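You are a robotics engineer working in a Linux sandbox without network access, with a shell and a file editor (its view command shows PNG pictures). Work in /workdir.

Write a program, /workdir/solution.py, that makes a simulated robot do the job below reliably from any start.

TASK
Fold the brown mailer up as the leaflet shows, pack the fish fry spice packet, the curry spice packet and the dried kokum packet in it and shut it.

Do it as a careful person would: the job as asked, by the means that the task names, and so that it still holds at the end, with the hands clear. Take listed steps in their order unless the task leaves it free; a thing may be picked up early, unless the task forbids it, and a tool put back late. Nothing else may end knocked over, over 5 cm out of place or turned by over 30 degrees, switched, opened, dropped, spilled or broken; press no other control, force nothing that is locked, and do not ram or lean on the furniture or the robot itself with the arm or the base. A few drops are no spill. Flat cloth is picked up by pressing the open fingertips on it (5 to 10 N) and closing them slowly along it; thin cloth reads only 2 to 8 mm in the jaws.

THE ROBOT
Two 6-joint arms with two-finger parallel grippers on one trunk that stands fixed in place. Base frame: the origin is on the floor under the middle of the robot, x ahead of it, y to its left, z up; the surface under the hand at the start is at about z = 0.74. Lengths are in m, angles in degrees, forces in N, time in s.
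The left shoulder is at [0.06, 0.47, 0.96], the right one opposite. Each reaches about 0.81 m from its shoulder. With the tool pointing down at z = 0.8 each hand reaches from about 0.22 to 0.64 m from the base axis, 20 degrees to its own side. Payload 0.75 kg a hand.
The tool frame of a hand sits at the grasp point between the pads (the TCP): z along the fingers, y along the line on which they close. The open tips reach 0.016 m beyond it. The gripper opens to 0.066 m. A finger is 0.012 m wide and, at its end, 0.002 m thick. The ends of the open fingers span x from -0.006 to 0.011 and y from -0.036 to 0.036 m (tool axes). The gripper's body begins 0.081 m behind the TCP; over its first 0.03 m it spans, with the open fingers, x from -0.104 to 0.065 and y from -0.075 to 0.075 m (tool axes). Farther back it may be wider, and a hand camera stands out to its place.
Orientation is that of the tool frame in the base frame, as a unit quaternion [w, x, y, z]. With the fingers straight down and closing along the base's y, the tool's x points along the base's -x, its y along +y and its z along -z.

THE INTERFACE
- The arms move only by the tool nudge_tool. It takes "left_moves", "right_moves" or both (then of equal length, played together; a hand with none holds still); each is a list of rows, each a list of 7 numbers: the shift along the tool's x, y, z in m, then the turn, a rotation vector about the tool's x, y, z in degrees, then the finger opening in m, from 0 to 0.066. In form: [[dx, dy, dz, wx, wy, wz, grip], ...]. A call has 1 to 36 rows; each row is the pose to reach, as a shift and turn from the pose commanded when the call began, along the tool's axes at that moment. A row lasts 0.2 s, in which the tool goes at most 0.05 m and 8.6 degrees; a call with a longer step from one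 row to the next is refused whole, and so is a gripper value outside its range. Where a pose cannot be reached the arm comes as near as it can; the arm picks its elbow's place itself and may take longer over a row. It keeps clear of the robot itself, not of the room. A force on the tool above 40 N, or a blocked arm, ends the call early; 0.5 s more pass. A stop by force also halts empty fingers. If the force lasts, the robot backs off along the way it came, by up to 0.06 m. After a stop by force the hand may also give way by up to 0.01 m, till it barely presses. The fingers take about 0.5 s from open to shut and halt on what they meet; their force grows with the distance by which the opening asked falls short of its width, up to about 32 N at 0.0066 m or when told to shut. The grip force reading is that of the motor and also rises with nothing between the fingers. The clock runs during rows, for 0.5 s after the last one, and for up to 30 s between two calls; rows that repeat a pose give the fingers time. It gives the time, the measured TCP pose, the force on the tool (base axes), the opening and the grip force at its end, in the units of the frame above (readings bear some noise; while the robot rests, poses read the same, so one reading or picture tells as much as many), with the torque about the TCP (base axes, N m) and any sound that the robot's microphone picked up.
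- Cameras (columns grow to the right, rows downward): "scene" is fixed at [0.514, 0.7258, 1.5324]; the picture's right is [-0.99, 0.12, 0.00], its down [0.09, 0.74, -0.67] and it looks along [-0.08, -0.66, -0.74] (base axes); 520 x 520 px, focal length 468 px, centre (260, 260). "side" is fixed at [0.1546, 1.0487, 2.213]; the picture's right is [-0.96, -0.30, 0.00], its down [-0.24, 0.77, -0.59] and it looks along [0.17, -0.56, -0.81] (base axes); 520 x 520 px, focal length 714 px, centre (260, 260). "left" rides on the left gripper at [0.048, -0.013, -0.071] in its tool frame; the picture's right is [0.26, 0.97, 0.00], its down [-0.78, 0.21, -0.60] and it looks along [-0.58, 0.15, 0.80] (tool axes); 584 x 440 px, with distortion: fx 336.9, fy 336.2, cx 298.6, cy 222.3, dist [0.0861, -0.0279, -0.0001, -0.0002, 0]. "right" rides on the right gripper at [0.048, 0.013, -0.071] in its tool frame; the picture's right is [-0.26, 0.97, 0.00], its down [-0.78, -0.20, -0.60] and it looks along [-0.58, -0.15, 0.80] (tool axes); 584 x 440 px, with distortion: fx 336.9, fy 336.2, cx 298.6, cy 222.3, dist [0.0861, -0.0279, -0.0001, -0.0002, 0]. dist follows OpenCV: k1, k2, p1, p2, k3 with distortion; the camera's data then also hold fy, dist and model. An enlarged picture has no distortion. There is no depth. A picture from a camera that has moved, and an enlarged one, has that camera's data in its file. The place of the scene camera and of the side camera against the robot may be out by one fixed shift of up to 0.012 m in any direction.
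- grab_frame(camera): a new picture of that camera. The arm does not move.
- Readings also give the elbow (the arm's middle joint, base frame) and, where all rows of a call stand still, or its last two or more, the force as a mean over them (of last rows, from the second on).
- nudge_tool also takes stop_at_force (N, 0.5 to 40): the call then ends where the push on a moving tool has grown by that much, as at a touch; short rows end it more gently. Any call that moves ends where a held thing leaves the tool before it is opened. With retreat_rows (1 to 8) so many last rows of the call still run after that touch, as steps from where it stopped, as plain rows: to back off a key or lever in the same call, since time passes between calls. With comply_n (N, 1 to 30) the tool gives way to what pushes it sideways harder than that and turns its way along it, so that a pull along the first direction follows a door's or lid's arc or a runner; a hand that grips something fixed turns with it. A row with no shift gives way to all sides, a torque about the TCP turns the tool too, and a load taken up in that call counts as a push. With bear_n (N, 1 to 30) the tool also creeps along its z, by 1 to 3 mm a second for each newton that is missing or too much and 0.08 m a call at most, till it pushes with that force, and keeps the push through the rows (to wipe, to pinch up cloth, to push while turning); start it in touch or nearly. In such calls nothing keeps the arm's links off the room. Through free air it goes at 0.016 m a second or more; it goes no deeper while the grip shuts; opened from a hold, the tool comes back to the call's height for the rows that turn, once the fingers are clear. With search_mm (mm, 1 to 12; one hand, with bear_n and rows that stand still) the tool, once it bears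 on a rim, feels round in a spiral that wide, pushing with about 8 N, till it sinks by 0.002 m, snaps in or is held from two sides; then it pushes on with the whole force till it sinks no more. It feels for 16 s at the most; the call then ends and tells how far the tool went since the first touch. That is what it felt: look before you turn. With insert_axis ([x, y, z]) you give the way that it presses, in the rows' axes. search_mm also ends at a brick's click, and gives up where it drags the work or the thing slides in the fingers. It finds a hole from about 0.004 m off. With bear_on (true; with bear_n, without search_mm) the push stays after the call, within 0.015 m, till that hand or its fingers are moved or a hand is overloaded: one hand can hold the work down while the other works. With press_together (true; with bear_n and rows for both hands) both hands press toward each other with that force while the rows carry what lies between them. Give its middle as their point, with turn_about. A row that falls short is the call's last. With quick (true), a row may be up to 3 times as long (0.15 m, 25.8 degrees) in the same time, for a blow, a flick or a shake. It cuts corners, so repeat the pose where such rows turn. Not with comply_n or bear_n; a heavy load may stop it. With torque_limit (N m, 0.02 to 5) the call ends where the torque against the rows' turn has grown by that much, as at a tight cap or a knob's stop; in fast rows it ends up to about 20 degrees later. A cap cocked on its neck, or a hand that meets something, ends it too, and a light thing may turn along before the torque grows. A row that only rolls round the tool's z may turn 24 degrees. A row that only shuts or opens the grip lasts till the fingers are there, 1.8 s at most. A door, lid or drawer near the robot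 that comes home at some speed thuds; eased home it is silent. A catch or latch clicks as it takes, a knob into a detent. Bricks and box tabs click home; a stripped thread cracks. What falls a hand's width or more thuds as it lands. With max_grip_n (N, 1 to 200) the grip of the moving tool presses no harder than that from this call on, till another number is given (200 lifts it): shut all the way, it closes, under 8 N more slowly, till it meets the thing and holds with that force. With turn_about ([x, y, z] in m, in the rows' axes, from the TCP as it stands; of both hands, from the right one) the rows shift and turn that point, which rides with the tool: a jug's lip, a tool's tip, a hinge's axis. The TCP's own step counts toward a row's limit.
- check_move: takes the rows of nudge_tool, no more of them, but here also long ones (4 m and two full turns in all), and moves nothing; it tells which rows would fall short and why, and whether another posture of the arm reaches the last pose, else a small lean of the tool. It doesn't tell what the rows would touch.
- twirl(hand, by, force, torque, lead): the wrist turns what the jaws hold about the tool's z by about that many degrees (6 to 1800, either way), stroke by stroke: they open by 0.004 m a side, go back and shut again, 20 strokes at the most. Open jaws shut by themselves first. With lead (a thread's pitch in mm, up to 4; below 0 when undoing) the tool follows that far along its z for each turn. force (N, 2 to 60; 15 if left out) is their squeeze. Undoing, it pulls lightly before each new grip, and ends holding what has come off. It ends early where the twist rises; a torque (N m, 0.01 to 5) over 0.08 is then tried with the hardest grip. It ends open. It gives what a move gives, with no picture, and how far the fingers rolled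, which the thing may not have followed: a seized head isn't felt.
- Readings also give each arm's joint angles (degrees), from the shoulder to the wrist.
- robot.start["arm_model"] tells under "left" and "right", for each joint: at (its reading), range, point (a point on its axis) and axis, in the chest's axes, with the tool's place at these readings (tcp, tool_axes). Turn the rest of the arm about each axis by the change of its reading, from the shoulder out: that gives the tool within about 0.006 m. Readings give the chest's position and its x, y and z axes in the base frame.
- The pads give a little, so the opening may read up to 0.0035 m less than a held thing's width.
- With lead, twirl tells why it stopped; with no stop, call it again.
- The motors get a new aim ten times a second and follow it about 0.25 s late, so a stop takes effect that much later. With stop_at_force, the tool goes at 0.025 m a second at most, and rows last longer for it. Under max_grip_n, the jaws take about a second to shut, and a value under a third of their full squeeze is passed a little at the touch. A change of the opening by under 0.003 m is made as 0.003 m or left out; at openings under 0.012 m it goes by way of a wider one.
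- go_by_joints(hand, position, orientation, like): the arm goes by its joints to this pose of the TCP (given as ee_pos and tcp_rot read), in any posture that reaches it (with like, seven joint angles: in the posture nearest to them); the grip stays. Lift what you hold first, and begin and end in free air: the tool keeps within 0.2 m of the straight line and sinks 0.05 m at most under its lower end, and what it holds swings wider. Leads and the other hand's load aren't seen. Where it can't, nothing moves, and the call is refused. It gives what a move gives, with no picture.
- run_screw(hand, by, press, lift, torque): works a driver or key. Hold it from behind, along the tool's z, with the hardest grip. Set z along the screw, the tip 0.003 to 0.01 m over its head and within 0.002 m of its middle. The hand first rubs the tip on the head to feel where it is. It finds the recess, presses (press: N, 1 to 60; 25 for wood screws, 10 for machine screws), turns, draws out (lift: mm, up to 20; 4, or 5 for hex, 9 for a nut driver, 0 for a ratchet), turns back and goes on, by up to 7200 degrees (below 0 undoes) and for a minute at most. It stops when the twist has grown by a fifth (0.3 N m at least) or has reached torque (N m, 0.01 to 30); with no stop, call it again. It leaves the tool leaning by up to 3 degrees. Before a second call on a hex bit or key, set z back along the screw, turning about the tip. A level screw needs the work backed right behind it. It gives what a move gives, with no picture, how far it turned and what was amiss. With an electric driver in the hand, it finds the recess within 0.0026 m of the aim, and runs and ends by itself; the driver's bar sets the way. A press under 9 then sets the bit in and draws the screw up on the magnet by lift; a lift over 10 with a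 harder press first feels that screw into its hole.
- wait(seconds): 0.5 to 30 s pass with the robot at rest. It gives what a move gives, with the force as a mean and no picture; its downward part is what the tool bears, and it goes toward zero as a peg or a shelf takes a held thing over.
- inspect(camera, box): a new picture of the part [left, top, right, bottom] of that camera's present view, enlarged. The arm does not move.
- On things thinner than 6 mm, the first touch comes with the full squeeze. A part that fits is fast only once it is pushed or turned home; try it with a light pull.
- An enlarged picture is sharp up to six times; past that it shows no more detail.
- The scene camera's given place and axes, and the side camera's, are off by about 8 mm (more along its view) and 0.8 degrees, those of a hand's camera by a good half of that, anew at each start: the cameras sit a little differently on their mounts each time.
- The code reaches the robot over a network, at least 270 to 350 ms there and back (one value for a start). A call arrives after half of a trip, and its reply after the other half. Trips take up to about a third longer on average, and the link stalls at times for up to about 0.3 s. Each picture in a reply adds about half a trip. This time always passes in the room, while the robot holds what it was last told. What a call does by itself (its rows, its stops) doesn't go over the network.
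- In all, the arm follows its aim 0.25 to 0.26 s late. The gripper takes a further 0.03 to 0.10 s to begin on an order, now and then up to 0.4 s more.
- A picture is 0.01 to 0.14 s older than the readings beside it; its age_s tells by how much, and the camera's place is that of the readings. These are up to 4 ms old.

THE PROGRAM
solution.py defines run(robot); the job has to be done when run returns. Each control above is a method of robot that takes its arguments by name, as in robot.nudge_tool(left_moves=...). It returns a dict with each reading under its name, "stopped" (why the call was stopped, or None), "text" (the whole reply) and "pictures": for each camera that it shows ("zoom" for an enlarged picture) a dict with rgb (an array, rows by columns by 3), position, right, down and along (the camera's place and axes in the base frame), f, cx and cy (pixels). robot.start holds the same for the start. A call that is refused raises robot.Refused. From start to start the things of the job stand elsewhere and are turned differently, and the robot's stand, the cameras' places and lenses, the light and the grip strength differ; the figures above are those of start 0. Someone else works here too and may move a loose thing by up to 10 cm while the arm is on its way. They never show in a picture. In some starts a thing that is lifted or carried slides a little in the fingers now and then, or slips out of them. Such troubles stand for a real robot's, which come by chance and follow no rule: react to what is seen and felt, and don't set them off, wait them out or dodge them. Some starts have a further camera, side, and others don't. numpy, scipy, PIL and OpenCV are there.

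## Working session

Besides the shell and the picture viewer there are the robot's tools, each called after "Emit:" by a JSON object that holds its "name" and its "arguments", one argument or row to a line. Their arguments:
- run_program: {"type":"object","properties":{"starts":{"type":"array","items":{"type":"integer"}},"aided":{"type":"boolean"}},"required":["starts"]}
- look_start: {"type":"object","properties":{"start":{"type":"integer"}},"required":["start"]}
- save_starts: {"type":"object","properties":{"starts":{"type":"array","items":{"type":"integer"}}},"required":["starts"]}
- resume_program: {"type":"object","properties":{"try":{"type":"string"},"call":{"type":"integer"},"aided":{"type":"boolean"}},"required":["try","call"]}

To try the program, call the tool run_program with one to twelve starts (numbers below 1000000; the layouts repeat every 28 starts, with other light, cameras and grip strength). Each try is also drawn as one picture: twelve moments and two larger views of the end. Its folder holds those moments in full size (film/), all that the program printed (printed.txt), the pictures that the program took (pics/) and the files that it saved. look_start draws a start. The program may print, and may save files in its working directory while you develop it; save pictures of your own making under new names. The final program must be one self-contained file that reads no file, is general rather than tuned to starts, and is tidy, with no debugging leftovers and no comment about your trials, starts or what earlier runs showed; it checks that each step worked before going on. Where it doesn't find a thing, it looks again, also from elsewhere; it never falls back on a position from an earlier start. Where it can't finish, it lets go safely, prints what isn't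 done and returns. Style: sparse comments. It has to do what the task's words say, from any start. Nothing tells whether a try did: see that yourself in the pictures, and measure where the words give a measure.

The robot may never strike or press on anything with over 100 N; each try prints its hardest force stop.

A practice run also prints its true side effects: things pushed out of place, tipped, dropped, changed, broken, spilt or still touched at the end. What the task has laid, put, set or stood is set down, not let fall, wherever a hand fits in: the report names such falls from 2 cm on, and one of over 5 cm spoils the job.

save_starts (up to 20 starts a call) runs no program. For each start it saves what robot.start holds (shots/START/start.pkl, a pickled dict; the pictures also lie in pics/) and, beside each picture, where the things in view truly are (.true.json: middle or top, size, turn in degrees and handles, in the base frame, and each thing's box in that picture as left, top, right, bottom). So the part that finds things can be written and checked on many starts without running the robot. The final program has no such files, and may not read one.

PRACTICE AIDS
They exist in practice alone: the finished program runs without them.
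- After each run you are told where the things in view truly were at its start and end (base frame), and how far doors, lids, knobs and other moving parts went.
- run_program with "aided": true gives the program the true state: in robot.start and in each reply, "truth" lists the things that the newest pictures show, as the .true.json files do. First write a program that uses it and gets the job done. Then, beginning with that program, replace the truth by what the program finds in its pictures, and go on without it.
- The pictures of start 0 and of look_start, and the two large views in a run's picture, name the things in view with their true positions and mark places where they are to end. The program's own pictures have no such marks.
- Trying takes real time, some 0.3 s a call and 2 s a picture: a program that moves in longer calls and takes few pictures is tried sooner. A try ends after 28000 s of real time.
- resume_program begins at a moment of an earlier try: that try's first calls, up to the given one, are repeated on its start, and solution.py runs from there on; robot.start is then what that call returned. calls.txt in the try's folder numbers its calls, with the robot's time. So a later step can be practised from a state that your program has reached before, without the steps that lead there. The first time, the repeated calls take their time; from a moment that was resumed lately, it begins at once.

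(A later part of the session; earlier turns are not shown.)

Emit:
{"name": "run_program", "arguments": {
  "starts": [149,150,151,152,153,154,155,156,157,158,159,160],
  "aided": false
}}

```text
start 149: the program ran to its end; ended at 689 s after 346 calls; force stops 0; side effects: none; picture: runs/096_start149/film.png
truly, at the start (base frame, m): brown mailer middle [0.328, 0.069, 0.741], turned -105.0 degrees; fish fry spice packet middle [0.421, -0.37, 0.752], turned -52.0 degrees; brown mailer inside top [0.332, 0.068, 0.743], turned -105.0 degrees; curry spice packet middle [0.499, -0.316, 0.752], turned -59.0 degrees; dried kokum packet middle [0.577, -0.261, 0.752], turned -53.0 degrees; brown mailer back wall middle [0.413, 0.046, 0.741], turned to -0.0 degrees (shut 90.0, open 0.0); brown mailer front wall middle [0.244, 0.092, 0.741], turned to -0.0 degrees (shut 90.0, open 0.0); brown mailer left back ear middle [0.444, 0.165, 0.741], turned to 0.0 degrees (shut 90.0, open 0.0); brown mailer left outer wall middle [0.365, 0.204, 0.741], turned to -0.0 degrees (shut 90.0, open 0.0); brown mailer right back ear middle [0.379, -0.072, 0.741], turned to 0.0 degrees (shut 90.0, open 0.0); brown mailer right outer wall middle [0.291, -0.066, 0.741], turned to -0.0 degrees (shut 90.0, open 0.0); brown mailer lid middle [0.496, 0.023, 0.741], turned to -0.0 degrees (shut 90.0, open 0.0); brown mailer left front ear middle [0.277, 0.21, 0.741], turned to -0.0 degrees (shut 90.0, open 0.0); brown mailer right front ear middle [0.212, -0.026, 0.741], turned to -0.0 degrees (shut 90.0, open 0.0); brown mailer left wall top middle [0.376, 0.243, 0.741], turned to 0.0 degrees (shut 90.0, open 0.0); brown mailer right wall top middle [0.281, -0.104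, 0.741], turned to 0.0 degrees (shut 90.0, open 0.0)
truly, at the end (base frame, m): brown mailer middle [0.328, 0.11, 0.741], turned -87.0 degrees; fish fry spice packet middle [0.328, 0.119, 0.751], turned -85.0 degrees; brown mailer inside top [0.332, 0.11, 0.743], turned -87.0 degrees; curry spice packet middle [0.329, 0.113, 0.767], turned -87.0 degrees; dried kokum packet middle [0.327, 0.11, 0.783], turned -88.0 degrees; brown mailer left wall top middle [0.323, 0.21, 0.814], turned to 93.1 degrees (shut 90.0, open 0.0); brown mailer left outer wall middle [0.323, 0.213, 0.778], turned to 89.6 degrees (shut 90.0, open 0.0); brown mailer left lid wing middle [0.326, 0.2, 0.786], turned to 93.3 degrees (shut 90.0, open 0.0); brown mailer left front ear middle [0.294, 0.208, 0.777], turned to 89.5 degrees (shut 90.0, open 0.0); brown mailer left inner wall middle [0.323, 0.206, 0.779], turned to 86.3 degrees (shut 90.0, open 0.0); brown mailer left back ear middle [0.351, 0.211, 0.776], turned to 89.5 degrees (shut 90.0, open 0.0); brown mailer right wall top middle [0.334, 0.01, 0.814], turned to 93.9 degrees (shut 90.0, open 0.0); brown mailer right outer wall middle [0.334, 0.007, 0.778], turned to 89.6 degrees (shut 90.0, open 0.0); brown mailer right front ear middle [0.304, 0.008, 0.777], turned to 89.5 degrees (shut 90.0, open 0.0); brown mailer right inner wall middle [0.333, 0.014, 0.778], turned to 85.5 degrees (shut 90.0, open 0.0); brown mailer right lid wing middle [0.335, 0.02, 0.786], turned to 93.9 degrees (shut 90.0, open 0.0)
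truly, parts that move: brown mailer back wall turns from 90 (shut) to 0 (open) degrees: -0 at the start, -0 to 151.1 on the way, 91 at the end; brown mailer front wall turns from 90 (shut) to 0 (open) degrees: -0 at the start, -0 to 137.7 on the way, 89.3 at the end; brown mailer left back ear turns from 90 (shut) to 0 (open) degrees: 0 at the start, -37.3 to 172 on the way, 89.5 at the end; brown mailer left outer wall turns from 90 (shut) to 0 (open) degrees: -0 at the start, -0 to 90.4 on the way, 89.6 at the end; brown mailer right back ear turns from 90 (shut) to 0 (open) degrees: 0 at the start, -44 to 172 on the way, 89.5 at the end; brown mailer right outer wall turns from 90 (shut) to 0 (open) degrees: -0 at the start, -0.4 to 90.2 on the way, 89.6 at the end; brown mailer lid turns from 90 (shut) to 0 (open) degrees: -0 at the start, -62.3 to 91.5 on the way, 91.4 at the end; brown mailer left front ear turns from 90 (shut) to 0 (open) degrees: -0 at the start, -5.7 to 172 on the way, 89.5 at the end

start 150: the program ran to its end; ended at 681 s after 346 calls; force stops 0; side effects: none; picture: runs/096_start150/film.png
truly, at the start (base frame, m): brown mailer middle [0.337, 0.225, 0.741], turned -73.0 degrees; fish fry spice packet middle [0.3, -0.165, 0.752], turned -81.0 degrees; brown mailer inside top [0.341, 0.226, 0.743], turned -73.0 degrees; curry spice packet middle [0.395, -0.155, 0.752], turned -88.0 degrees; dried kokum packet middle [0.489, -0.146, 0.752], turned -82.0 degrees; narrow parcel tray middle [0.395, -0.155, 0.745], turned -84.0 degrees; brown mailer right inner wall middle [0.401, 0.015, 0.741], turned to 0.0 degrees (shut 90.0, open 0.0); brown mailer front wall middle [0.253, 0.199, 0.741], turned to -0.0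 degrees (shut 90.0, open 0.0); brown mailer right wall top middle [0.39, 0.053, 0.741], turned to 0.0 degrees (shut 90.0, open 0.0); brown mailer right front ear middle [0.29, 0.082, 0.741], turned to -0.0 degrees (shut 90.0, open 0.0); brown mailer right outer wall middle [0.378, 0.091, 0.741], turned to -0.0 degrees (shut 90.0, open 0.0); brown mailer back wall middle [0.422, 0.25, 0.741], turned to -0.0 degrees (shut 90.0, open 0.0); brown mailer right back ear middle [0.456, 0.132, 0.741], turned to 0.0 degrees (shut 90.0, open 0.0); brown mailer left front ear middle [0.219, 0.317, 0.741], turned to -0.0 degrees (shut 90.0, open 0.0); brown mailer left outer wall middle [0.296, 0.358, 0.741], turned to -0.0 degrees (shut 90.0, open 0.0); brown mailer left back ear middle [0.384, 0.367, 0.741], turned to 0.0 degrees (shut 90.0, open 0.0)
truly, at the end (base frame, m): brown mailer middle [0.318, 0.115, 0.741], turned -88.0 degrees; fish fry spice packet middle [0.319, 0.115, 0.751], turned -87.0 degrees; brown mailer inside top [0.322, 0.115, 0.743], turned -88.0 degrees; curry spice packet middle [0.319, 0.118, 0.767], turned -87.0 degrees; dried kokum packet middle [0.32, 0.113, 0.783], turned -88.0 degrees; brown mailer left wall top middle [0.315, 0.215, 0.814], turned to 90.9 degrees (shut 90.0, open 0.0); brown mailer left outer wall middle [0.315, 0.218, 0.778], turned to 89.6 degrees (shut 90.0, open 0.0); brown mailer left lid wing middle [0.318, 0.205, 0.786], turned to 92.9 degrees (shut 90.0, open 0.0); brown mailer left inner wall middle [0.315, 0.211, 0.779], turned to 88.5 degrees (shut 90.0, open 0.0); brown mailer left front ear middle [0.286, 0.214, 0.777], turned to 89.5 degrees (shut 90.0, open 0.0); narrow parcel tray middle [0.395, -0.155,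 0.745], turned -84.0 degrees; brown mailer left back ear middle [0.343, 0.216, 0.776], turned to 89.5 degrees (shut 90.0, open 0.0); brown mailer right wall top middle [0.322, 0.014, 0.814], turned to 93.2 degrees (shut 90.0, open 0.0); brown mailer right outer wall middle [0.322, 0.011, 0.778], turned to 89.6 degrees (shut 90.0, open 0.0); brown mailer right front ear middle [0.293, 0.013, 0.777], turned to 89.5 degrees (shut 90.0, open 0.0); brown mailer lid middle [0.319, 0.115, 0.812], turned to 91.4 degrees (shut 90.0, open 0.0)
truly, parts that move: brown mailer right inner wall turns from 90 (shut) to 0 (open) degrees: 0 at the start, 0 to 111.7 on the way, 86 at the end; brown mailer front wall turns from 90 (shut) to 0 (open) degrees: -0 at the start, -0 to 137 on the way, 89.3 at the end; brown mailer right wall top turns from 90 (shut) to 0 (open) degrees: 0 at the start, -0.1 to 99 on the way, 93.2 at the end; brown mailer right front ear turns from 90 (shut) to 0 (open) degrees: -0 at the start, -11 to 172 on the way, 89.5 at the end; brown mailer right outer wall turns from 90 (shut) to 0 (open) degrees: -0 at the start, -0.4 to 90.4 on the way, 89.6 at the end; brown mailer back wall turns from 90 (shut) to 0 (open) degrees: -0 at the start, -0 to 154.3 on the way, 91 at the end; brown mailer right back ear turns from 90 (shut) to 0 (open) degrees: 0 at the start, -55.1 to 172 on the way, 89.5 at the end; brown mailer left front ear turns from 90 (shut) to 0 (open) degrees: -0 at the start, -4.5 to 172 on the way, 89.5 at the end

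start 151: the program ran to its end; ended at 687 s after 349 calls; force stops 0; side effects: none; picture: runs/096_start151/film.png
truly, at the start (base frame, m): brown mailer middle [0.342, 0.041, 0.741], turned -94.0 degrees; fish fry spice packet middle [0.364, -0.317, 0.752], turned -81.0 degrees; brown mailer inside top [0.346, 0.041, 0.743], turned -94.0 degrees; curry spice packet middle [0.459, -0.307, 0.752], turned -88.0 degrees; dried kokum packet middle [0.553, -0.296, 0.752], turned -82.0 degrees; brown mailer back wall middle [0.43, 0.034, 0.741], turned to -0.0 degrees (shut 90.0, open 0.0); brown mailer front wall middle [0.254, 0.048, 0.741], turned to -0.0 degrees (shut 90.0, open 0.0); brown mailer right outer wall middle [0.331, -0.099, 0.741], turned to -0.0 degrees (shut 90.0, open 0.0); brown mailer right back ear middle [0.419, -0.088, 0.741], turned to 0.0 degrees (shut 90.0, open 0.0); brown mailer right front ear middle [0.246, -0.075, 0.741], turned to -0.0 degrees (shut 90.0, open 0.0); brown mailer right wall top middle [0.328, -0.138, 0.741], turned to 0.0 degrees (shut 90.0, open 0.0); brown mailer lid middle [0.516, 0.027, 0.741], turned to -0.0 degrees (shut 90.0, open 0.0); brown mailer left outer wall middle [0.353, 0.18, 0.741], turned to -0.0 degrees (shut 90.0, open 0.0); brown mailer left back ear middle [0.438, 0.157, 0.741], turned to 0.0 degrees (shut 90.0, open 0.0); brown mailer left front ear middle [0.265, 0.17, 0.741], turned to -0.0 degrees (shut 90.0, open 0.0); brown mailer right lid wing middle [0.506, -0.091, 0.741], turned to 0.0 degrees (shut 90.0, open 0.0)
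truly, at the end (base frame, m): brown mailer middle [0.322, 0.114, 0.741], turned -87.0 degrees; fish fry spice packet middle [0.319, 0.12, 0.751], turned -87.0 degrees; brown mailer inside top [0.326, 0.114, 0.743], turned -87.0 degrees; curry spice packet middle [0.322, 0.117, 0.767], turned -87.0 degrees; dried kokum packet middle [0.32, 0.117, 0.783], turned -88.0 degrees; brown mailer left wall top middle [0.317, 0.214, 0.814], turned to 92.5 degrees (shut 90.0, open 0.0); brown mailer left outer wall middle [0.317, 0.217, 0.778], turned to 89.6 degrees (shut 90.0, open 0.0); brown mailer left lid wing middle [0.32, 0.205, 0.786], turned to 93.0 degrees (shut 90.0, open 0.0); brown mailer left front ear middle [0.288, 0.213, 0.777], turned to 89.5 degrees (shut 90.0, open 0.0); brown mailer left inner wall middle [0.317, 0.21, 0.779], turned to 86.9 degrees (shut 90.0, open 0.0); brown mailer left back ear middle [0.345, 0.215, 0.776], turned to 89.5 degrees (shut 90.0, open 0.0); brown mailer right wall top middle [0.326, 0.014, 0.814], turned to 93.6 degrees (shut 90.0, open 0.0); narrow parcel tray middle [0.459, -0.307, 0.745], turned -84.0 degrees; brown mailer right outer wall middle [0.327, 0.011, 0.778], turned to 89.6 degrees (shut 90.0, open 0.0); brown mailer right front ear middle [0.297, 0.013, 0.777], turned to 89.5 degrees (shut 90.0, open 0.0); brown mailer right inner wall middle [0.326, 0.018, 0.778], turned to 85.9 degrees (shut 90.0, open 0.0)
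truly, parts that move: brown mailer back wall turns from 90 (shut) to 0 (open) degrees: -0 at the start, -0 to 151.1 on the way, 91 at the end; brown mailer front wall turns from 90 (shut) to 0 (open) degrees: -0 at the start, -0 to 137.3 on the way, 89.3 at the end; brown mailer right outer wall turns from 90 (shut) to 0 (open) degrees: -0 at the start, -0.4 to 90.3 on the way, 89.6 at the end; brown mailer right back ear turns from 90 (shut) to 0 (open) degrees: 0 at the start, -43.9 to 172 on the way, 89.5 at the end; brown mailer right front ear turns from 90 (shut) to 0 (open) degrees: -0 at the start, -8.1 to 172 on the way, 89.5 at the end; brown mailer right wall top turns from 90 (shut) to 0 (open) degrees: 0 at the start, -0.1 to 99 on the way, 93.6 at the end; brown mailer lid turns from 90 (shut) to 0 (open) degrees: -0 at the start, -61.5 to 91.5 on the way, 91.4 at the end; brown mailer left outer wall turns from 90 (shut) to 0 (open) degrees: -0 at the start, -0 to 90.4 on the way, 89.6 at the end

start 152: the program ran to its end; ended at 585 s after 285 calls; force stops 0; side effects: none; picture: runs/096_start152/film.png
truly, at the start (base frame, m): brown mailer middle [0.257, 0.034, 0.741], turned -101.0 degrees; fish fry spice packet middle [0.495, -0.31, 0.752], turned 81.0 degrees; brown mailer inside top [0.261, 0.033, 0.743], turned -101.0 degrees; curry spice packet middle [0.402, -0.29, 0.752], turned 74.0 degrees; dried kokum packet middle [0.309, -0.271, 0.752], turned 80.0 degrees; brown mailer back wall middle [0.344, 0.016, 0.741], turned to -0.0 degrees (shut 90.0, open 0.0); brown mailer right back ear middle [0.318, -0.104, 0.741], turned to 0.0 degrees (shut 90.0, open 0.0); narrow parcel tray middle [0.402, -0.29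, 0.745], turned 78.0 degrees; brown mailer right outer wall middle [0.23, -0.104, 0.741], turned to -0.0 degrees (shut 90.0, open 0.0); brown mailer front wall middle [0.171, 0.051, 0.741], turned to -0.0 degrees (shut 90.0, open 0.0); brown mailer right front ear middle [0.148, -0.07, 0.741], turned to -0.0 degrees (shut 90.0, open 0.0); brown mailer lid middle [0.428, -0.001, 0.741], turned to -0.0 degrees (shut 90.0, open 0.0); brown mailer right wall top middle [0.222, -0.143, 0.741], turned to 0.0 degrees (shut 90.0, open 0.0); brown mailer right lid wing middle [0.404, -0.117, 0.741], turned to 0.0 degrees (shut 90.0, open 0.0); brown mailer left back ear middle [0.366, 0.137, 0.741], turned to 0.0 degrees (shut 90.0, open 0.0); brown mailer left outer wall middle [0.285, 0.171, 0.741], turned to -0.0 degrees (shut 90.0, open 0.0)
truly, at the end (base frame, m): brown mailer middle [0.485, 0.151, 0.741], turned -111.0 degrees; fish fry spice packet middle [0.495, -0.31, 0.752], turned 81.0 degrees; brown mailer inside top [0.488, 0.149, 0.743], turned -111.0 degrees; curry spice packet middle [0.402, -0.29, 0.752], turned 74.0 degrees; dried kokum packet middle [0.31, -0.27, 0.752], turned 80.0 degrees; narrow parcel tray middle [0.402, -0.29, 0.745], turned 78.0 degrees; brown mailer left front ear middle [0.489, 0.258, 0.78], turned to 86.3 degrees (shut 90.0, open 0.0); brown mailer right inner wall middle [0.405, -0.053, 0.742], turned to 0.0 degrees (shut 90.0, open 0.0); brown mailer front wall middle [0.431, 0.171, 0.777], turned to 80.6 degrees (shut 90.0, open 0.0); brown mailer right wall top middle [0.419, -0.017, 0.742], turned to 0.5 degrees (shut 90.0, open 0.0); brown mailer left outer wall middle [0.535, 0.281, 0.742], turned to 0.0 degrees (shut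 90.0, open 0.0); brown mailer left wall top middle [0.55, 0.318, 0.742], turned to 0.5 degrees (shut 90.0, open 0.0); brown mailer right lid wing middle [0.534, 0.004, 0.848], turned to -0.5 degrees (shut 90.0, open 0.0); brown mailer right front ear middle [0.386, 0.057, 0.776], turned to -0.5 degrees (shut 90.0, open 0.0); brown mailer left inner wall middle [0.564, 0.354, 0.742], turned to 0.6 degrees (shut 90.0, open 0.0); brown mailer right outer wall middle [0.434, 0.02, 0.742], turned to 0.0 degrees (shut 90.0, open 0.0)
truly, parts that move: brown mailer back wall turns from 90 (shut) to 0 (open) degrees: -0 at the start, -0 to 159.5 on the way, 79.7 at the end; brown mailer right back ear turns from 90 (shut) to 0 (open) degrees: 0 at the start, -72 to 0.9 on the way, -31.2 at the end; brown mailer right outer wall turns from 90 (shut) to 0 (open) degrees: -0 at the start, -0 to 2.3 on the way, 0 at the end; brown mailer front wall turns from 90 (shut) to 0 (open) degrees: -0 at the start, -0 to 137.8 on the way, 80.6 at the end; brown mailer right front ear turns from 90 (shut) to 0 (open) degrees: -0 at the start, -8.6 to 1.2 on the way, -0.5 at the end; brown mailer lid turns from 90 (shut) to 0 (open) degrees: -0 at the start, -66.9 to 1.3 on the way, -35.2 at the end; brown mailer right wall top turns from 90 (shut) to 0 (open) degrees: 0 at the start, -0.3 to 1.8 on the way, 0.5 at the end; brown mailer right lid wing turns from 90 (shut) to 0 (open) degrees: 0 at the start, -10.7 to 1.2 on the way, -0.5 at the end
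Not done: fold up the front, back and left walls; fold up the right wall; pack the packets; shut the lid. Reason: the left hand cannot reach [0.64 0.29 0.79].

start 153: the program ran to its end; ended at 703 s after 352 calls; force stops 0; side effects: none; picture: runs/096_start153/film.png
truly, at the start (base frame, m): brown mailer middle [0.31, 0.157, 0.741], turned -105.0 degrees; fish fry spice packet middle [0.359, -0.209, 0.752], turned -75.0 degrees; brown mailer inside top [0.314, 0.156, 0.743], turned -105.0 degrees; curry spice packet middle [0.452, -0.19, 0.752], turned -82.0 degrees; dried kokum packet middle [0.545, -0.17, 0.752], turned -76.0 degrees; narrow parcel tray middle [0.452, -0.19, 0.745], turned -78.0 degrees; brown mailer right inner wall middle [0.251, -0.054, 0.741], turned to 0.0 degrees (shut 90.0, open 0.0); brown mailer right outer wall middle [0.272, 0.022, 0.741], turned to -0.0 degrees (shut 90.0, open 0.0); brown mailer right lid wing middle [0.445, -0.004, 0.741], turned to 0.0 degrees (shut 90.0, open 0.0); brown mailer right wall top middle [0.262, -0.017, 0.741], turned to 0.0 degrees (shut 90.0, open 0.0); brown mailer front wall middle [0.225, 0.18, 0.741], turned to -0.0 degrees (shut 90.0, open 0.0); brown mailer right front ear middle [0.194, 0.061, 0.741], turned to -0.0 degrees (shut 90.0, open 0.0); brown mailer right back ear middle [0.36, 0.015, 0.741], turned to 0.0 degrees (shut 90.0, open 0.0); brown mailer back wall middle [0.395, 0.133, 0.741], turned to -0.0 degrees (shut 90.0, open 0.0); brown mailer left front ear middle [0.259, 0.298, 0.741], turned to -0.0 degrees (shut 90.0, open 0.0); brown mailer left outer wall middle [0.347, 0.292, 0.741], turned to -0.0 degrees (shut 90.0, open 0.0)
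truly, at the end (base frame, m): brown mailer middle [0.326, 0.11, 0.741], turned -86.0 degrees; brown mailer inside top [0.33, 0.11, 0.743], turned -86.0 degrees; curry spice packet middle [0.327, 0.108, 0.767], turned -86.0 degrees; dried kokum packet middle [0.327, 0.108, 0.783], turned -86.0 degrees; brown mailer left wall top middle [0.319, 0.21, 0.814], turned to 91.1 degrees (shut 90.0, open 0.0); brown mailer left outer wall middle [0.318, 0.213, 0.778], turned to 89.6 degrees (shut 90.0, open 0.0); brown mailer left lid wing middle [0.322, 0.2, 0.786], turned to 92.7 degrees (shut 90.0, open 0.0); brown mailer left inner wall middle [0.319, 0.206, 0.779], turned to 88.3 degrees (shut 90.0, open 0.0); brown mailer left front ear middle [0.29, 0.207, 0.777], turned to 89.5 degrees (shut 90.0, open 0.0); brown mailer left back ear middle [0.347, 0.212, 0.776], turned to 89.5 degrees (shut 90.0, open 0.0); narrow parcel tray middle [0.452, -0.19, 0.745], turned -78.0 degrees; brown mailer right wall top middle [0.333, 0.01, 0.814], turned to 93.7 degrees (shut 90.0, open 0.0); brown mailer right front ear middle [0.304, 0.008, 0.777], turned to 89.5 degrees (shut 90.0, open 0.0); brown mailer right outer wall middle [0.333, 0.006, 0.778], turned to 89.6 degrees (shut 90.0, open 0.0); brown mailer right inner wall middle [0.333, 0.014, 0.778], turned to 85.7 degrees (shut 90.0, open 0.0); brown mailer right lid wing middle [0.335, 0.02, 0.786], turned to 93.3 degrees (shut 90.0, open 0.0)
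truly, parts that move: brown mailer right inner wall turns from 90 (shut) to 0 (open) degrees: 0 at the start, 0 to 109.7 on the way, 85.7 at the end; brown mailer right outer wall turns from 90 (shut) to 0 (open) degrees: -0 at the start, -0.2 to 90.3 on the way, 89.6 at the end; brown mailer right lid wing turns from 90 (shut) to 0 (open) degrees: 0 at the start, -0.9 to 172 on the way, 93.3 at the end; brown mailer right wall top turns from 90 (shut) to 0 (open) degrees: 0 at the start, -0.1 to 99 on the way, 93.7 at the end; brown mailer front wall turns from 90 (shut) to 0 (open) degrees: -0 at the start, -0 to 136.1 on the way, 89.3 at the end; brown mailer right front ear turns from 90 (shut) to 0 (open) degrees: -0 at the start, -8.6 to 172 on the way, 89.5 at the end; brown mailer right back ear turns from 90 (shut) to 0 (open) degrees: 0 at the start, -42.2 to 172 on the way, 89.5 at the end; brown mailer back wall turns from 90 (shut) to 0 (open) degrees: -0 at the start, -0 to 150.7 on the way, 91 at the end

start 154: the program ran to its end; ended at 669 s after 339 calls; force stops 0; side effects: none; picture: runs/096_start154/film.png
truly, at the start (base frame, m): brown mailer middle [0.347, 0.155, 0.741], turned -67.0 degrees; fish fry spice packet middle [0.564, -0.201, 0.752], turned 86.0 degrees; brown mailer inside top [0.351, 0.156, 0.743], turned -67.0 degrees; curry spice packet middle [0.47, -0.189, 0.752], turned 79.0 degrees; dried kokum packet middle [0.375, -0.178, 0.752], turned 85.0 degrees; brown mailer back wall middle [0.428, 0.189, 0.741], turned to -0.0 degrees (shut 90.0, open 0.0); brown mailer front wall middle [0.266, 0.121, 0.741], turned to -0.0 degrees (shut 90.0, open 0.0); narrow parcel tray middle [0.47, -0.189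, 0.745], turned 83.0 degrees; brown mailer right back ear middle [0.474, 0.075, 0.741], turned to 0.0 degrees (shut 90.0, open 0.0); brown mailer right outer wall middle [0.401, 0.026, 0.741], turned to -0.0 degrees (shut 90.0, open 0.0); brown mailer left back ear middle [0.379, 0.301, 0.741], turned to 0.0 degrees (shut 90.0, open 0.0); brown mailer lid middle [0.508, 0.223, 0.741], turned to -0.0 degrees (shut 90.0, open 0.0); brown mailer left outer wall middle [0.293, 0.284, 0.741], turned to -0.0 degrees (shut 90.0, open 0.0); brown mailer right front ear middle [0.315, 0.008, 0.741], turned to -0.0 degrees (shut 90.0, open 0.0); brown mailer left front ear middle [0.22, 0.234, 0.741], turned to -0.0 degrees (shut 90.0, open 0.0); brown mailer right wall top middle [0.417, -0.011, 0.741], turned to 0.0 degrees (shut 90.0, open 0.0)
truly, at the end (base frame, m): brown mailer middle [0.318, 0.113, 0.741], turned -86.0 degrees; fish fry spice packet middle [0.316, 0.115, 0.751], turned 93.0 degrees; brown mailer inside top [0.322, 0.113, 0.743], turned -86.0 degrees; curry spice packet middle [0.318, 0.11, 0.767], turned 94.0 degrees; dried kokum packet middle [0.318, 0.112, 0.783], turned 94.0 degrees; brown mailer left wall top middle [0.312, 0.213, 0.814], turned to 92.2 degrees (shut 90.0, open 0.0); brown mailer left outer wall middle [0.312, 0.216, 0.778], turned to 89.6 degrees (shut 90.0, open 0.0); brown mailer left lid wing middle [0.315, 0.204, 0.786], turned to 92.8 degrees (shut 90.0, open 0.0); brown mailer left front ear middle [0.283, 0.211, 0.777], turned to 89.5 degrees (shut 90.0, open 0.0); brown mailer left inner wall middle [0.312, 0.209, 0.779], turned to 87.3 degrees (shut 90.0, open 0.0); brown mailer left back ear middle [0.34, 0.215, 0.776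], turned to 89.5 degrees (shut 90.0, open 0.0); brown mailer right wall top middle [0.324, 0.013, 0.814], turned to 93.1 degrees (shut 90.0, open 0.0); narrow parcel tray middle [0.47, -0.189, 0.745], turned 83.0 degrees; brown mailer right outer wall middle [0.325, 0.01, 0.778], turned to 89.6 degrees (shut 90.0, open 0.0); brown mailer right front ear middle [0.295, 0.011, 0.777], turned to 89.5 degrees (shut 90.0, open 0.0); brown mailer right inner wall middle [0.324, 0.017, 0.779], turned to 86.3 degrees (shut 90.0, open 0.0)
truly, parts that move: brown mailer back wall turns from 90 (shut) to 0 (open) degrees: -0 at the start, -0 to 151.3 on the way, 91 at the end; brown mailer front wall turns from 90 (shut) to 0 (open) degrees: -0 at the start, -0 to 137.3 on the way, 89.3 at the end; brown mailer right back ear turns from 90 (shut) to 0 (open) degrees: 0 at the start, -44.8 to 172 on the way, 89.5 at the end; brown mailer right outer wall turns from 90 (shut) to 0 (open) degrees: -0 at the start, -0.4 to 90.3 on the way, 89.6 at the end; brown mailer left back ear turns from 90 (shut) to 0 (open) degrees: 0 at the start, -37.7 to 172 on the way, 89.5 at the end; brown mailer lid turns from 90 (shut) to 0 (open) degrees: -0 at the start, -61.7 to 91.5 on the way, 91.4 at the end; brown mailer left outer wall turns from 90 (shut) to 0 (open) degrees: -0 at the start, -0 to 90.4 on the way, 89.6 at the end; brown mailer right front ear turns from 90 (shut) to 0 (open) degrees: -0 at the start, -5.3 to 172 on the way, 89.5 at the end

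start 155: the program ran to its end; ended at 700 s after 351 calls; force stops 0; side effects: none; picture: runs/096_start155/film.png
truly, at the start (base frame, m): brown mailer middle [0.278, 0.075, 0.741], turned -78.0 degrees; fish fry spice packet middle [0.325, -0.292, 0.752], turned -112.0 degrees; brown mailer inside top [0.282, 0.076, 0.743], turned -78.0 degrees; curry spice packet middle [0.411, -0.332, 0.752], turned -119.0 degrees; dried kokum packet middle [0.497, -0.372, 0.752], turned -113.0 degrees; brown mailer back wall middle [0.364, 0.094, 0.741], turned to -0.0 degrees (shut 90.0, open 0.0); brown mailer right back ear middle [0.389, -0.026, 0.741], turned to 0.0 degrees (shut 90.0, open 0.0); brown mailer lid middle [0.448, 0.113, 0.741], turned to -0.0 degrees (shut 90.0, open 0.0); brown mailer right outer wall middle [0.308, -0.061, 0.741], turned to -0.0 degrees (shut 90.0, open 0.0); brown mailer right lid wing middle [0.473, -0.003, 0.741], turned to 0.0 degrees (shut 90.0, open 0.0); narrow parcel tray middle [0.411, -0.332, 0.745], turned -115.0 degrees; brown mailer front wall middle [0.192, 0.056, 0.741], turned to -0.0 degrees (shut 90.0, open 0.0); brown mailer left back ear middle [0.336, 0.214, 0.741], turned to 0.0 degrees (shut 90.0, open 0.0); brown mailer right wall top middle [0.317, -0.1, 0.741], turned to 0.0 degrees (shut 90.0, open 0.0); brown mailer right front ear middle [0.22, -0.063, 0.741], turned to -0.0 degrees (shut 90.0, open 0.0); brown mailer left outer wall middle [0.248, 0.212, 0.741], turned to -0.0 degrees (shut 90.0, open 0.0)
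truly, at the end (base frame, m): brown mailer middle [0.324, 0.113, 0.741], turned -88.0 degrees; fish fry spice packet middle [0.323, 0.115, 0.751], turned -88.0 degrees; brown mailer inside top [0.328, 0.113, 0.743], turned -88.0 degrees; curry spice packet middle [0.322, 0.114, 0.767], turned -87.0 degrees; dried kokum packet middle [0.323, 0.105, 0.783], turned -88.0 degrees; brown mailer left wall top middle [0.32, 0.213, 0.814], turned to 91.0 degrees (shut 90.0, open 0.0); brown mailer left outer wall middle [0.32, 0.216, 0.778], turned to 89.6 degrees (shut 90.0, open 0.0); brown mailer left lid wing middle [0.323, 0.203, 0.786], turned to 92.8 degrees (shut 90.0, open 0.0); brown mailer left front ear middle [0.291, 0.212, 0.777], turned to 89.5 degrees (shut 90.0, open 0.0); brown mailer left inner wall middle [0.32, 0.209, 0.779], turned to 88.4 degrees (shut 90.0, open 0.0); brown mailer left back ear middle [0.348, 0.214, 0.776], turned to 89.5 degrees (shut 90.0, open 0.0); narrow parcel tray middle [0.411, -0.332, 0.745], turned -115.0 degrees; brown mailer right wall top middle [0.327, 0.013, 0.814], turned to 92.9 degrees (shut 90.0, open 0.0); brown mailer right outer wall middle [0.327, 0.009, 0.778], turned to 89.6 degrees (shut 90.0, open 0.0); brown mailer right front ear middle [0.298, 0.012, 0.777], turned to 89.5 degrees (shut 90.0, open 0.0); brown mailer right inner wall middle [0.327, 0.016, 0.779], turned to 86.5 degrees (shut 90.0, open 0.0)
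truly, parts that move: brown mailer back wall turns from 90 (shut) to 0 (open) degrees: -0 at the start, -0 to 151.4 on the way, 91 at the end; brown mailer right back ear turns from 90 (shut) to 0 (open) degrees: 0 at the start, -45.1 to 172 on the way, 89.5 at the end; brown mailer lid turns from 90 (shut) to 0 (open) degrees: -0 at the start, -60.8 to 91.5 on the way, 91.4 at the end; brown mailer right outer wall turns from 90 (shut) to 0 (open) degrees: -0 at the start, -0.2 to 90.3 on the way, 89.6 at the end; brown mailer right lid wing turns from 90 (shut) to 0 (open) degrees: 0 at the start, -1.5 to 172 on the way, 92.3 at the end; brown mailer front wall turns from 90 (shut) to 0 (open) degrees: -0 at the start, -0 to 136.8 on the way, 89.3 at the end; brown mailer left back ear turns from 90 (shut) to 0 (open) degrees: 0 at the start, -38.2 to 172 on the way, 89.5 at the end; brown mailer right wall top turns from 90 (shut) to 0 (open) degrees: 0 at the start, -0.1 to 99.1 on the way, 92.9 at the end

start 156: the program ran to its end; ended at 813 s after 405 calls; force stops 0; side effects: none; picture: runs/096_start156/film.png
truly, at the start (base frame, m): brown mailer middle [0.308, 0.189, 0.741], turned -127.0 degrees; fish fry spice packet middle [0.586, -0.201, 0.752], turned 140.0 degrees; brown mailer inside top [0.311, 0.187, 0.743], turned -127.0 degrees; curry spice packet middle [0.521, -0.27, 0.752], turned 133.0 degrees; dried kokum packet middle [0.456, -0.339, 0.752], turned 139.0 degrees; brown mailer back wall middle [0.379, 0.136, 0.741], turned to -0.0 degrees (shut 90.0, open 0.0); brown mailer right back ear middle [0.304, 0.039, 0.741], turned to 0.0 degrees (shut 90.0, open 0.0); brown mailer right outer wall middle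 [0.224, 0.077, 0.741], turned to -0.0 degrees (shut 90.0, open 0.0); brown mailer lid middle [0.448, 0.085, 0.741], turned to -0.0 degrees (shut 90.0, open 0.0); brown mailer right lid wing middle [0.376, -0.01, 0.741], turned to 0.0 degrees (shut 90.0, open 0.0); brown mailer right wall top middle [0.2, 0.045, 0.741], turned to -0.0 degrees (shut 90.0, open 0.0); brown mailer front wall middle [0.238, 0.242, 0.741], turned to -0.0 degrees (shut 90.0, open 0.0); brown mailer right front ear middle [0.165, 0.143, 0.741], turned to -0.0 degrees (shut 90.0, open 0.0); brown mailer left back ear middle [0.451, 0.236, 0.741], turned to 0.0 degrees (shut 90.0, open 0.0); brown mailer right inner wall middle [0.177, 0.014, 0.741], turned to -0.0 degrees (shut 90.0, open 0.0); brown mailer tuck flap middle [0.514, 0.035, 0.741], turned to -0.0 degrees (shut 90.0, open 0.0)
truly, at the end (base frame, m): brown mailer middle [0.312, 0.114, 0.741], turned -82.0 degrees; fish fry spice packet middle [0.313, 0.113, 0.751], turned 97.0 degrees; brown mailer inside top [0.316, 0.114, 0.743], turned -82.0 degrees; curry spice packet middle [0.315, 0.108, 0.767], turned 97.0 degrees; dried kokum packet middle [0.319, 0.103, 0.783], turned 96.0 degrees; brown mailer left lid wing middle [0.329, 0.207, 0.866], turned to 93.6 degrees (shut 90.0, open 0.0); brown mailer left wall top middle [0.299, 0.213, 0.814], turned to 91.7 degrees (shut 90.0, open 0.0); brown mailer left outer wall middle [0.298, 0.217, 0.778], turned to 89.6 degrees (shut 90.0, open 0.0); brown mailer right lid wing middle [0.384, 0.004, 0.863], turned to -1.1 degrees (shut 90.0, open 0.0); brown mailer left back ear middle [0.327, 0.217, 0.777], turned to 89.5 degrees (shut 90.0, open 0.0); brown mailer left inner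 wall middle [0.299, 0.209, 0.779], turned to 87.8 degrees (shut 90.0, open 0.0); brown mailer tuck flap middle [0.343, 0.118, 0.929], turned to 68.3 degrees (shut 90.0, open 0.0); brown mailer left front ear middle [0.271, 0.209, 0.776], turned to 89.5 degrees (shut 90.0, open 0.0); brown mailer right wall top middle [0.325, 0.015, 0.814], turned to 93.1 degrees (shut 90.0, open 0.0); brown mailer lid middle [0.368, 0.121, 0.864], turned to -4.8 degrees (shut 90.0, open 0.0); brown mailer right outer wall middle [0.326, 0.011, 0.778], turned to 89.6 degrees (shut 90.0, open 0.0)
truly, parts that move: brown mailer back wall turns from 90 (shut) to 0 (open) degrees: -0 at the start, -0.1 to 151.2 on the way, 89.8 at the end; brown mailer right back ear turns from 90 (shut) to 0 (open) degrees: 0 at the start, -44.5 to 172 on the way, 89.5 at the end; brown mailer right outer wall turns from 90 (shut) to 0 (open) degrees: -0 at the start, -0.1 to 90.3 on the way, 89.6 at the end; brown mailer lid turns from 90 (shut) to 0 (open) degrees: -0 at the start, -61.9 to 14.5 on the way, -4.8 at the end; brown mailer right lid wing turns from 90 (shut) to 0 (open) degrees: 0 at the start, -5.1 to 0.7 on the way, -1.1 at the end; brown mailer right wall top turns from 90 (shut) to 0 (open) degrees: -0 at the start, -0.1 to 99 on the way, 93.1 at the end; brown mailer front wall turns from 90 (shut) to 0 (open) degrees: -0 at the start, -0 to 135 on the way, 90.3 at the end; brown mailer right front ear turns from 90 (shut) to 0 (open) degrees: -0 at the start, -1.4 to 172 on the way, 89.5 at the end
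Not done: shut the lid. Reason: the right hand cannot reach [ 0.26 -0.08  0.92].

start 157: the program ran to its end; ended at 716 s after 358 calls; force stops 0; side effects: none; picture: runs/096_start157/film.png
truly, at the start (base frame, m): brown mailer middle [0.309, 0.199, 0.741], turned -75.0 degrees; fish fry spice packet middle [0.572, -0.201, 0.752], turned 97.0 degrees; brown mailer inside top [0.313, 0.2, 0.743], turned -75.0 degrees; curry spice packet middle [0.477, -0.208, 0.752], turned 90.0 degrees; dried kokum packet middle [0.382, -0.214, 0.752], turned 96.0 degrees; brown mailer right outer wall middle [0.345, 0.064, 0.741], turned to -0.0 degrees (shut 90.0, open 0.0); brown mailer right back ear middle [0.424, 0.103, 0.741], turned to 0.0 degrees (shut 90.0, open 0.0); brown mailer right front ear middle [0.257, 0.059, 0.741], turned to -0.0 degrees (shut 90.0, open 0.0); brown mailer front wall middle [0.224, 0.177, 0.741], turned to -0.0 degrees (shut 90.0, open 0.0); brown mailer back wall middle [0.394, 0.222, 0.741], turned to -0.0 degrees (shut 90.0, open 0.0); brown mailer right wall top middle [0.355, 0.026, 0.741], turned to 0.0 degrees (shut 90.0, open 0.0); brown mailer right inner wall middle [0.365, -0.012, 0.741], turned to 0.0 degrees (shut 90.0, open 0.0); narrow parcel tray middle [0.477, -0.208, 0.745], turned 94.0 degrees; brown mailer right lid wing middle [0.507, 0.129, 0.741], turned to 0.0 degrees (shut 90.0, open 0.0); brown mailer lid middle [0.477, 0.244, 0.741], turned to -0.0 degrees (shut 90.0, open 0.0); brown mailer left outer wall middle [0.273, 0.335, 0.741], turned to -0.0 degrees (shut 90.0, open 0.0)
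truly, at the end (base frame, m): brown mailer middle [0.32, 0.109, 0.741], turned -88.0 degrees; fish fry spice packet middle [0.318, 0.113, 0.751], turned 92.0 degrees; brown mailer inside top [0.324, 0.11, 0.743], turned -88.0 degrees; curry spice packet middle [0.319, 0.106, 0.767], turned 93.0 degrees; dried kokum packet middle [0.32, 0.108, 0.783], turned 92.0 degrees; brown mailer left wall top middle [0.317, 0.21, 0.814], turned to 92.2 degrees (shut 90.0, open 0.0); brown mailer left outer wall middle [0.317, 0.213, 0.778], turned to 89.6 degrees (shut 90.0, open 0.0); brown mailer left lid wing middle [0.319, 0.2, 0.786], turned to 93.1 degrees (shut 90.0, open 0.0); brown mailer left front ear middle [0.288, 0.209, 0.777], turned to 89.5 degrees (shut 90.0, open 0.0); brown mailer left inner wall middle [0.317, 0.206, 0.779], turned to 87.3 degrees (shut 90.0, open 0.0); brown mailer left back ear middle [0.345, 0.21, 0.776], turned to 89.5 degrees (shut 90.0, open 0.0); brown mailer right wall top middle [0.322, 0.009, 0.814], turned to 93.2 degrees (shut 90.0, open 0.0); narrow parcel tray middle [0.477, -0.208, 0.745], turned 94.0 degrees; brown mailer right outer wall middle [0.323, 0.006, 0.778], turned to 89.6 degrees (shut 90.0, open 0.0); brown mailer right front ear middle [0.293, 0.008, 0.777], turned to 89.5 degrees (shut 90.0, open 0.0); brown mailer right inner wall middle [0.322, 0.013, 0.779], turned to 86.3 degrees (shut 90.0, open 0.0)
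truly, parts that move: brown mailer right outer wall turns from 90 (shut) to 0 (open) degrees: -0 at the start, -0.5 to 90.3 on the way, 89.6 at the end; brown mailer right back ear turns from 90 (shut) to 0 (open) degrees: 0 at the start, -44.1 to 172 on the way, 89.5 at the end; brown mailer right front ear turns from 90 (shut) to 0 (open) degrees: -0 at the start, -15.4 to 172 on the way, 89.5 at the end; brown mailer front wall turns from 90 (shut) to 0 (open) degrees: -0 at the start, -0 to 133.4 on the way, 89.3 at the end; brown mailer back wall turns from 90 (shut) to 0 (open) degrees: -0 at the start, -0 to 151.1 on the way, 91 at the end; brown mailer right wall top turns from 90 (shut) to 0 (open) degrees: 0 at the start, -0.4 to 99 on the way, 93.2 at the end; brown mailer right inner wall turns from 90 (shut) to 0 (open) degrees: 0 at the start, 0 to 111.4 on the way, 86.3 at the end; brown mailer right lid wing turns from 90 (shut) to 0 (open) degrees: 0 at the start, -0.8 to 172 on the way, 93.2 at the end

start 158: the program ran to its end; ended at 776 s after 378 calls; force stops 0; side effects: none; picture: runs/096_start158/film.png
truly, at the start (base frame, m): brown mailer middle [0.451, 0.259, 0.741], turned -70.0 degrees; fish fry spice packet middle [0.614, -0.249, 0.752], turned 67.0 degrees; brown mailer inside top [0.454, 0.26, 0.743], turned -70.0 degrees; curry spice packet middle [0.529, -0.207, 0.752], turned 60.0 degrees; dried kokum packet middle [0.444, -0.164, 0.752], turned 66.0 degrees; narrow parcel tray middle [0.529, -0.207, 0.745], turned 64.0 degrees; brown mailer right front ear middle [0.412, 0.114, 0.741], turned to -0.0 degrees (shut 90.0, open 0.0); brown mailer right inner wall middle [0.526, 0.054, 0.741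], turned to 0.0 degrees (shut 90.0, open 0.0); brown mailer front wall middle [0.368, 0.229, 0.741], turned to -0.0 degrees (shut 90.0, open 0.0); brown mailer right wall top middle [0.513, 0.09, 0.741], turned to 0.0 degrees (shut 90.0, open 0.0); brown mailer right outer wall middle [0.499, 0.127, 0.741], turned to -0.0 degrees (shut 90.0, open 0.0); brown mailer left front ear middle [0.327, 0.344, 0.741], turned to -0.0 degrees (shut 90.0, open 0.0)
truly, at the end (base frame, m): brown mailer middle [0.327, 0.112, 0.741], turned -87.0 degrees; fish fry spice packet middle [0.327, 0.12, 0.751], turned -85.0 degrees; brown mailer inside top [0.331, 0.112, 0.743], turned -87.0 degrees; curry spice packet middle [0.326, 0.117, 0.767], turned 94.0 degrees; dried kokum packet middle [0.325, 0.115, 0.783], turned 93.0 degrees; brown mailer left wall top middle [0.321, 0.212, 0.814], turned to 91.2 degrees (shut 90.0, open 0.0); brown mailer left outer wall middle [0.321, 0.215, 0.778], turned to 89.6 degrees (shut 90.0, open 0.0); brown mailer left lid wing middle [0.324, 0.203, 0.786], turned to 93.1 degrees (shut 90.0, open 0.0); brown mailer left front ear middle [0.292, 0.21, 0.777], turned to 89.5 degrees (shut 90.0, open 0.0); brown mailer left inner wall middle [0.321, 0.208, 0.779], turned to 88.3 degrees (shut 90.0, open 0.0); brown mailer left back ear middle [0.349, 0.214, 0.776], turned to 89.5 degrees (shut 90.0, open 0.0); brown mailer right wall top middle [0.333, 0.012, 0.814], turned to 93.9 degrees (shut 90.0, open 0.0); brown mailer right outer wall middle [0.333, 0.009, 0.778], turned to 89.6 degrees (shut 90.0, open 0.0); brown mailer right front ear middle [0.304, 0.01, 0.777], turned to 89.5 degrees (shut 90.0, open 0.0); brown mailer right inner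 wall middle [0.333, 0.016, 0.778], turned to 85.5 degrees (shut 90.0, open 0.0); brown mailer right lid wing middle [0.335, 0.022, 0.786], turned to 93.3 degrees (shut 90.0, open 0.0)
truly, parts that move: brown mailer right front ear turns from 90 (shut) to 0 (open) degrees: -0 at the start, -4.8 to 172 on the way, 89.5 at the end; brown mailer right inner wall turns from 90 (shut) to 0 (open) degrees: 0 at the start, 0 to 110.2 on the way, 85.5 at the end; brown mailer front wall turns from 90 (shut) to 0 (open) degrees: -0 at the start, -0 to 132 on the way, 89.3 at the end; brown mailer right wall top turns from 90 (shut) to 0 (open) degrees: 0 at the start, -0.3 to 99.1 on the way, 93.9 at the end; brown mailer right outer wall turns from 90 (shut) to 0 (open) degrees: -0 at the start, -0.6 to 90.3 on the way, 89.6 at the end; brown mailer left front ear turns from 90 (shut) to 0 (open) degrees: -0 at the start, -0 to 172 on the way, 89.5 at the end; brown mailer left outer wall turns from 90 (shut) to 0 (open) degrees: -0 at the start, -0 to 90.4 on the way, 89.6 at the end; brown mailer left wall top turns from 90 (shut) to 0 (open) degrees: 0 at the start, -0.5 to 95.1 on the way, 91.2 at the end

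start 159: the program ran to its end; ended at 724 s after 358 calls; force stops 0; side effects: none; picture: runs/096_start159/film.png
truly, at the start (base frame, m): brown mailer middle [0.308, 0.117, 0.741], turned -106.0 degrees; fish fry spice packet middle [0.413, -0.237, 0.752], turned 163.0 degrees; brown mailer inside top [0.312, 0.116, 0.743], turned -106.0 degrees; curry spice packet middle [0.38, -0.326, 0.752], turned 156.0 degrees; dried kokum packet middle [0.347, -0.415, 0.752], turned 162.0 degrees; brown mailer right outer wall middle [0.269, -0.017, 0.741], turned to -0.0 degrees (shut 90.0, open 0.0); brown mailer right wall top middle [0.258, -0.056, 0.741], turned to 0.0 degrees (shut 90.0, open 0.0); brown mailer right back ear middle [0.357, -0.025, 0.741], turned to 0.0 degrees (shut 90.0, open 0.0); brown mailer right front ear middle [0.191, 0.023, 0.741], turned to -0.0 degrees (shut 90.0, open 0.0); brown mailer right inner wall middle [0.247, -0.093, 0.741], turned to 0.0 degrees (shut 90.0, open 0.0); narrow parcel tray middle [0.38, -0.326, 0.745], turned 160.0 degrees; brown mailer back wall middle [0.393, 0.092, 0.741], turned to -0.0 degrees (shut 90.0, open 0.0); brown mailer front wall middle [0.224, 0.142, 0.741], turned to -0.0 degrees (shut 90.0, open 0.0); brown mailer right lid wing middle [0.441, -0.046, 0.741], turned to 0.0 degrees (shut 90.0, open 0.0); brown mailer lid middle [0.476, 0.068, 0.741], turned to -0.0 degrees (shut 90.0, open 0.0); brown mailer left back ear middle [0.426, 0.211, 0.741], turned to 0.0 degrees (shut 90.0, open 0.0)
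truly, at the end (base frame, m): brown mailer middle [0.314, 0.112, 0.741], turned -88.0 degrees; fish fry spice packet middle [0.31, 0.12, 0.751], turned -89.0 degrees; brown mailer inside top [0.318, 0.112, 0.743], turned -88.0 degrees; curry spice packet middle [0.314, 0.108, 0.767], turned 93.0 degrees; dried kokum packet middle [0.313, 0.108, 0.783], turned 91.0 degrees; brown mailer left wall top middle [0.31, 0.212, 0.814], turned to 92.2 degrees (shut 90.0, open 0.0); brown mailer left outer wall middle [0.31, 0.215, 0.778], turned to 89.6 degrees (shut 90.0, open 0.0); brown mailer left lid wing middle [0.313, 0.202, 0.786], turned to 92.9 degrees (shut 90.0, open 0.0); brown mailer left front ear middle [0.281, 0.21, 0.777], turned to 89.5 degrees (shut 90.0, open 0.0); brown mailer left inner wall middle [0.31, 0.208, 0.779], turned to 87.2 degrees (shut 90.0, open 0.0); brown mailer left back ear middle [0.338, 0.213, 0.776], turned to 89.5 degrees (shut 90.0, open 0.0); narrow parcel tray middle [0.38, -0.327, 0.745], turned 160.0 degrees; brown mailer right wall top middle [0.318, 0.011, 0.814], turned to 93.8 degrees (shut 90.0, open 0.0); brown mailer right outer wall middle [0.318, 0.008, 0.778], turned to 89.6 degrees (shut 90.0, open 0.0); brown mailer right lid wing middle [0.32, 0.021, 0.786], turned to 92.1 degrees (shut 90.0, open 0.0); brown mailer right inner wall middle [0.318, 0.015, 0.778], turned to 85.7 degrees (shut 90.0, open 0.0)
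truly, parts that move: brown mailer right outer wall turns from 90 (shut) to 0 (open) degrees: -0 at the start, -0.5 to 90.3 on the way, 89.6 at the end; brown mailer right wall top turns from 90 (shut) to 0 (open) degrees: 0 at the start, -0.1 to 99 on the way, 93.8 at the end; brown mailer right back ear turns from 90 (shut) to 0 (open) degrees: 0 at the start, -45.2 to 172 on the way, 89.5 at the end; brown mailer right front ear turns from 90 (shut) to 0 (open) degrees: -0 at the start, -9.5 to 172 on the way, 89.5 at the end; brown mailer right inner wall turns from 90 (shut) to 0 (open) degrees: 0 at the start, 0 to 111.2 on the way, 85.7 at the end; brown mailer back wall turns from 90 (shut) to 0 (open) degrees: -0 at the start, -0 to 151.4 on the way, 91 at the end; brown mailer front wall turns from 90 (shut) to 0 (open) degrees: -0 at the start, -0 to 136 on the way, 89.3 at the end; brown mailer right lid wing turns from 90 (shut) to 0 (open) degrees: 0 at the start, -0.4 to 172 on the way, 92.1 at the end

start 160: the program ran to its end; ended at 694 s after 343 calls; force stops 0; side effects: none; picture: runs/096_start160/film.png
truly, at the start (base frame, m): brown mailer middle [0.38, 0.21, 0.741], turned -78.0 degrees; fish fry spice packet middle [0.288, -0.203, 0.752], turned -95.0 degrees; brown mailer inside top [0.384, 0.21, 0.743], turned -78.0 degrees; curry spice packet middle [0.382, -0.217, 0.752], turned -102.0 degrees; dried kokum packet middle [0.476, -0.23, 0.752], turned -96.0 degrees; narrow parcel tray middle [0.382, -0.217, 0.745], turned -98.0 degrees; brown mailer front wall middle [0.294, 0.192, 0.741], turned to -0.0 degrees (shut 90.0, open 0.0); brown mailer right front ear middle [0.32, 0.072, 0.741], turned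 to -0.0 degrees (shut 90.0, open 0.0); brown mailer right inner wall middle [0.425, -0.005, 0.741], turned to 0.0 degrees (shut 90.0, open 0.0); brown mailer right outer wall middle [0.409, 0.073, 0.741], turned to -0.0 degrees (shut 90.0, open 0.0); brown mailer right wall top middle [0.417, 0.034, 0.741], turned to 0.0 degrees (shut 90.0, open 0.0); brown mailer right back ear middle [0.49, 0.107, 0.741], turned to 0.0 degrees (shut 90.0, open 0.0); brown mailer back wall middle [0.466, 0.228, 0.741], turned to -0.0 degrees (shut 90.0, open 0.0); brown mailer left front ear middle [0.27, 0.312, 0.741], turned to -0.0 degrees (shut 90.0, open 0.0); brown mailer left outer wall middle [0.352, 0.347, 0.741], turned to -0.0 degrees (shut 90.0, open 0.0); brown mailer left back ear middle [0.44, 0.347, 0.741], turned to 0.0 degrees (shut 90.0, open 0.0)
truly, at the end (base frame, m): brown mailer middle [0.319, 0.111, 0.741], turned -88.0 degrees; fish fry spice packet middle [0.318, 0.119, 0.751], turned -87.0 degrees; brown mailer inside top [0.323, 0.111, 0.743], turned -88.0 degrees; curry spice packet middle [0.32, 0.113, 0.767], turned -88.0 degrees; brown mailer left wall top middle [0.315, 0.211, 0.814], turned to 92.6 degrees (shut 90.0, open 0.0); narrow parcel tray middle [0.382, -0.217, 0.745], turned -98.0 degrees; brown mailer left outer wall middle [0.315, 0.214, 0.778], turned to 89.6 degrees (shut 90.0, open 0.0); brown mailer left lid wing middle [0.318, 0.202, 0.786], turned to 92.7 degrees (shut 90.0, open 0.0); brown mailer left front ear middle [0.286, 0.21, 0.777], turned to 89.5 degrees (shut 90.0, open 0.0); brown mailer left inner wall middle [0.315, 0.207, 0.779], turned to 86.8 degrees (shut 90.0, open 0.0); brown mailer left back ear middle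 [0.343, 0.212, 0.776], turned to 89.5 degrees (shut 90.0, open 0.0); brown mailer right wall top middle [0.323, 0.011, 0.814], turned to 93.0 degrees (shut 90.0, open 0.0); brown mailer right outer wall middle [0.323, 0.007, 0.778], turned to 89.6 degrees (shut 90.0, open 0.0); brown mailer right front ear middle [0.294, 0.01, 0.777], turned to 89.5 degrees (shut 90.0, open 0.0); brown mailer right inner wall middle [0.323, 0.015, 0.779], turned to 86.4 degrees (shut 90.0, open 0.0); brown mailer right lid wing middle [0.325, 0.021, 0.786], turned to 94.4 degrees (shut 90.0, open 0.0)
truly, parts that move: brown mailer front wall turns from 90 (shut) to 0 (open) degrees: -0 at the start, -0 to 137.9 on the way, 89.3 at the end; brown mailer right front ear turns from 90 (shut) to 0 (open) degrees: -0 at the start, -9.9 to 172 on the way, 89.5 at the end; brown mailer right inner wall turns from 90 (shut) to 0 (open) degrees: 0 at the start, 0 to 111.3 on the way, 86.4 at the end; brown mailer right outer wall turns from 90 (shut) to 0 (open) degrees: -0 at the start, -0.2 to 90.3 on the way, 89.6 at the end; brown mailer right wall top turns from 90 (shut) to 0 (open) degrees: 0 at the start, -0.1 to 99 on the way, 93 at the end; brown mailer right back ear turns from 90 (shut) to 0 (open) degrees: 0 at the start, -44.3 to 172 on the way, 89.5 at the end; brown mailer back wall turns from 90 (shut) to 0 (open) degrees: -0 at the start, -0 to 151.2 on the way, 91 at the end; brown mailer left front ear turns from 90 (shut) to 0 (open) degrees: -0 at the start, -6.6 to 172 on the way, 89.5 at the end
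```

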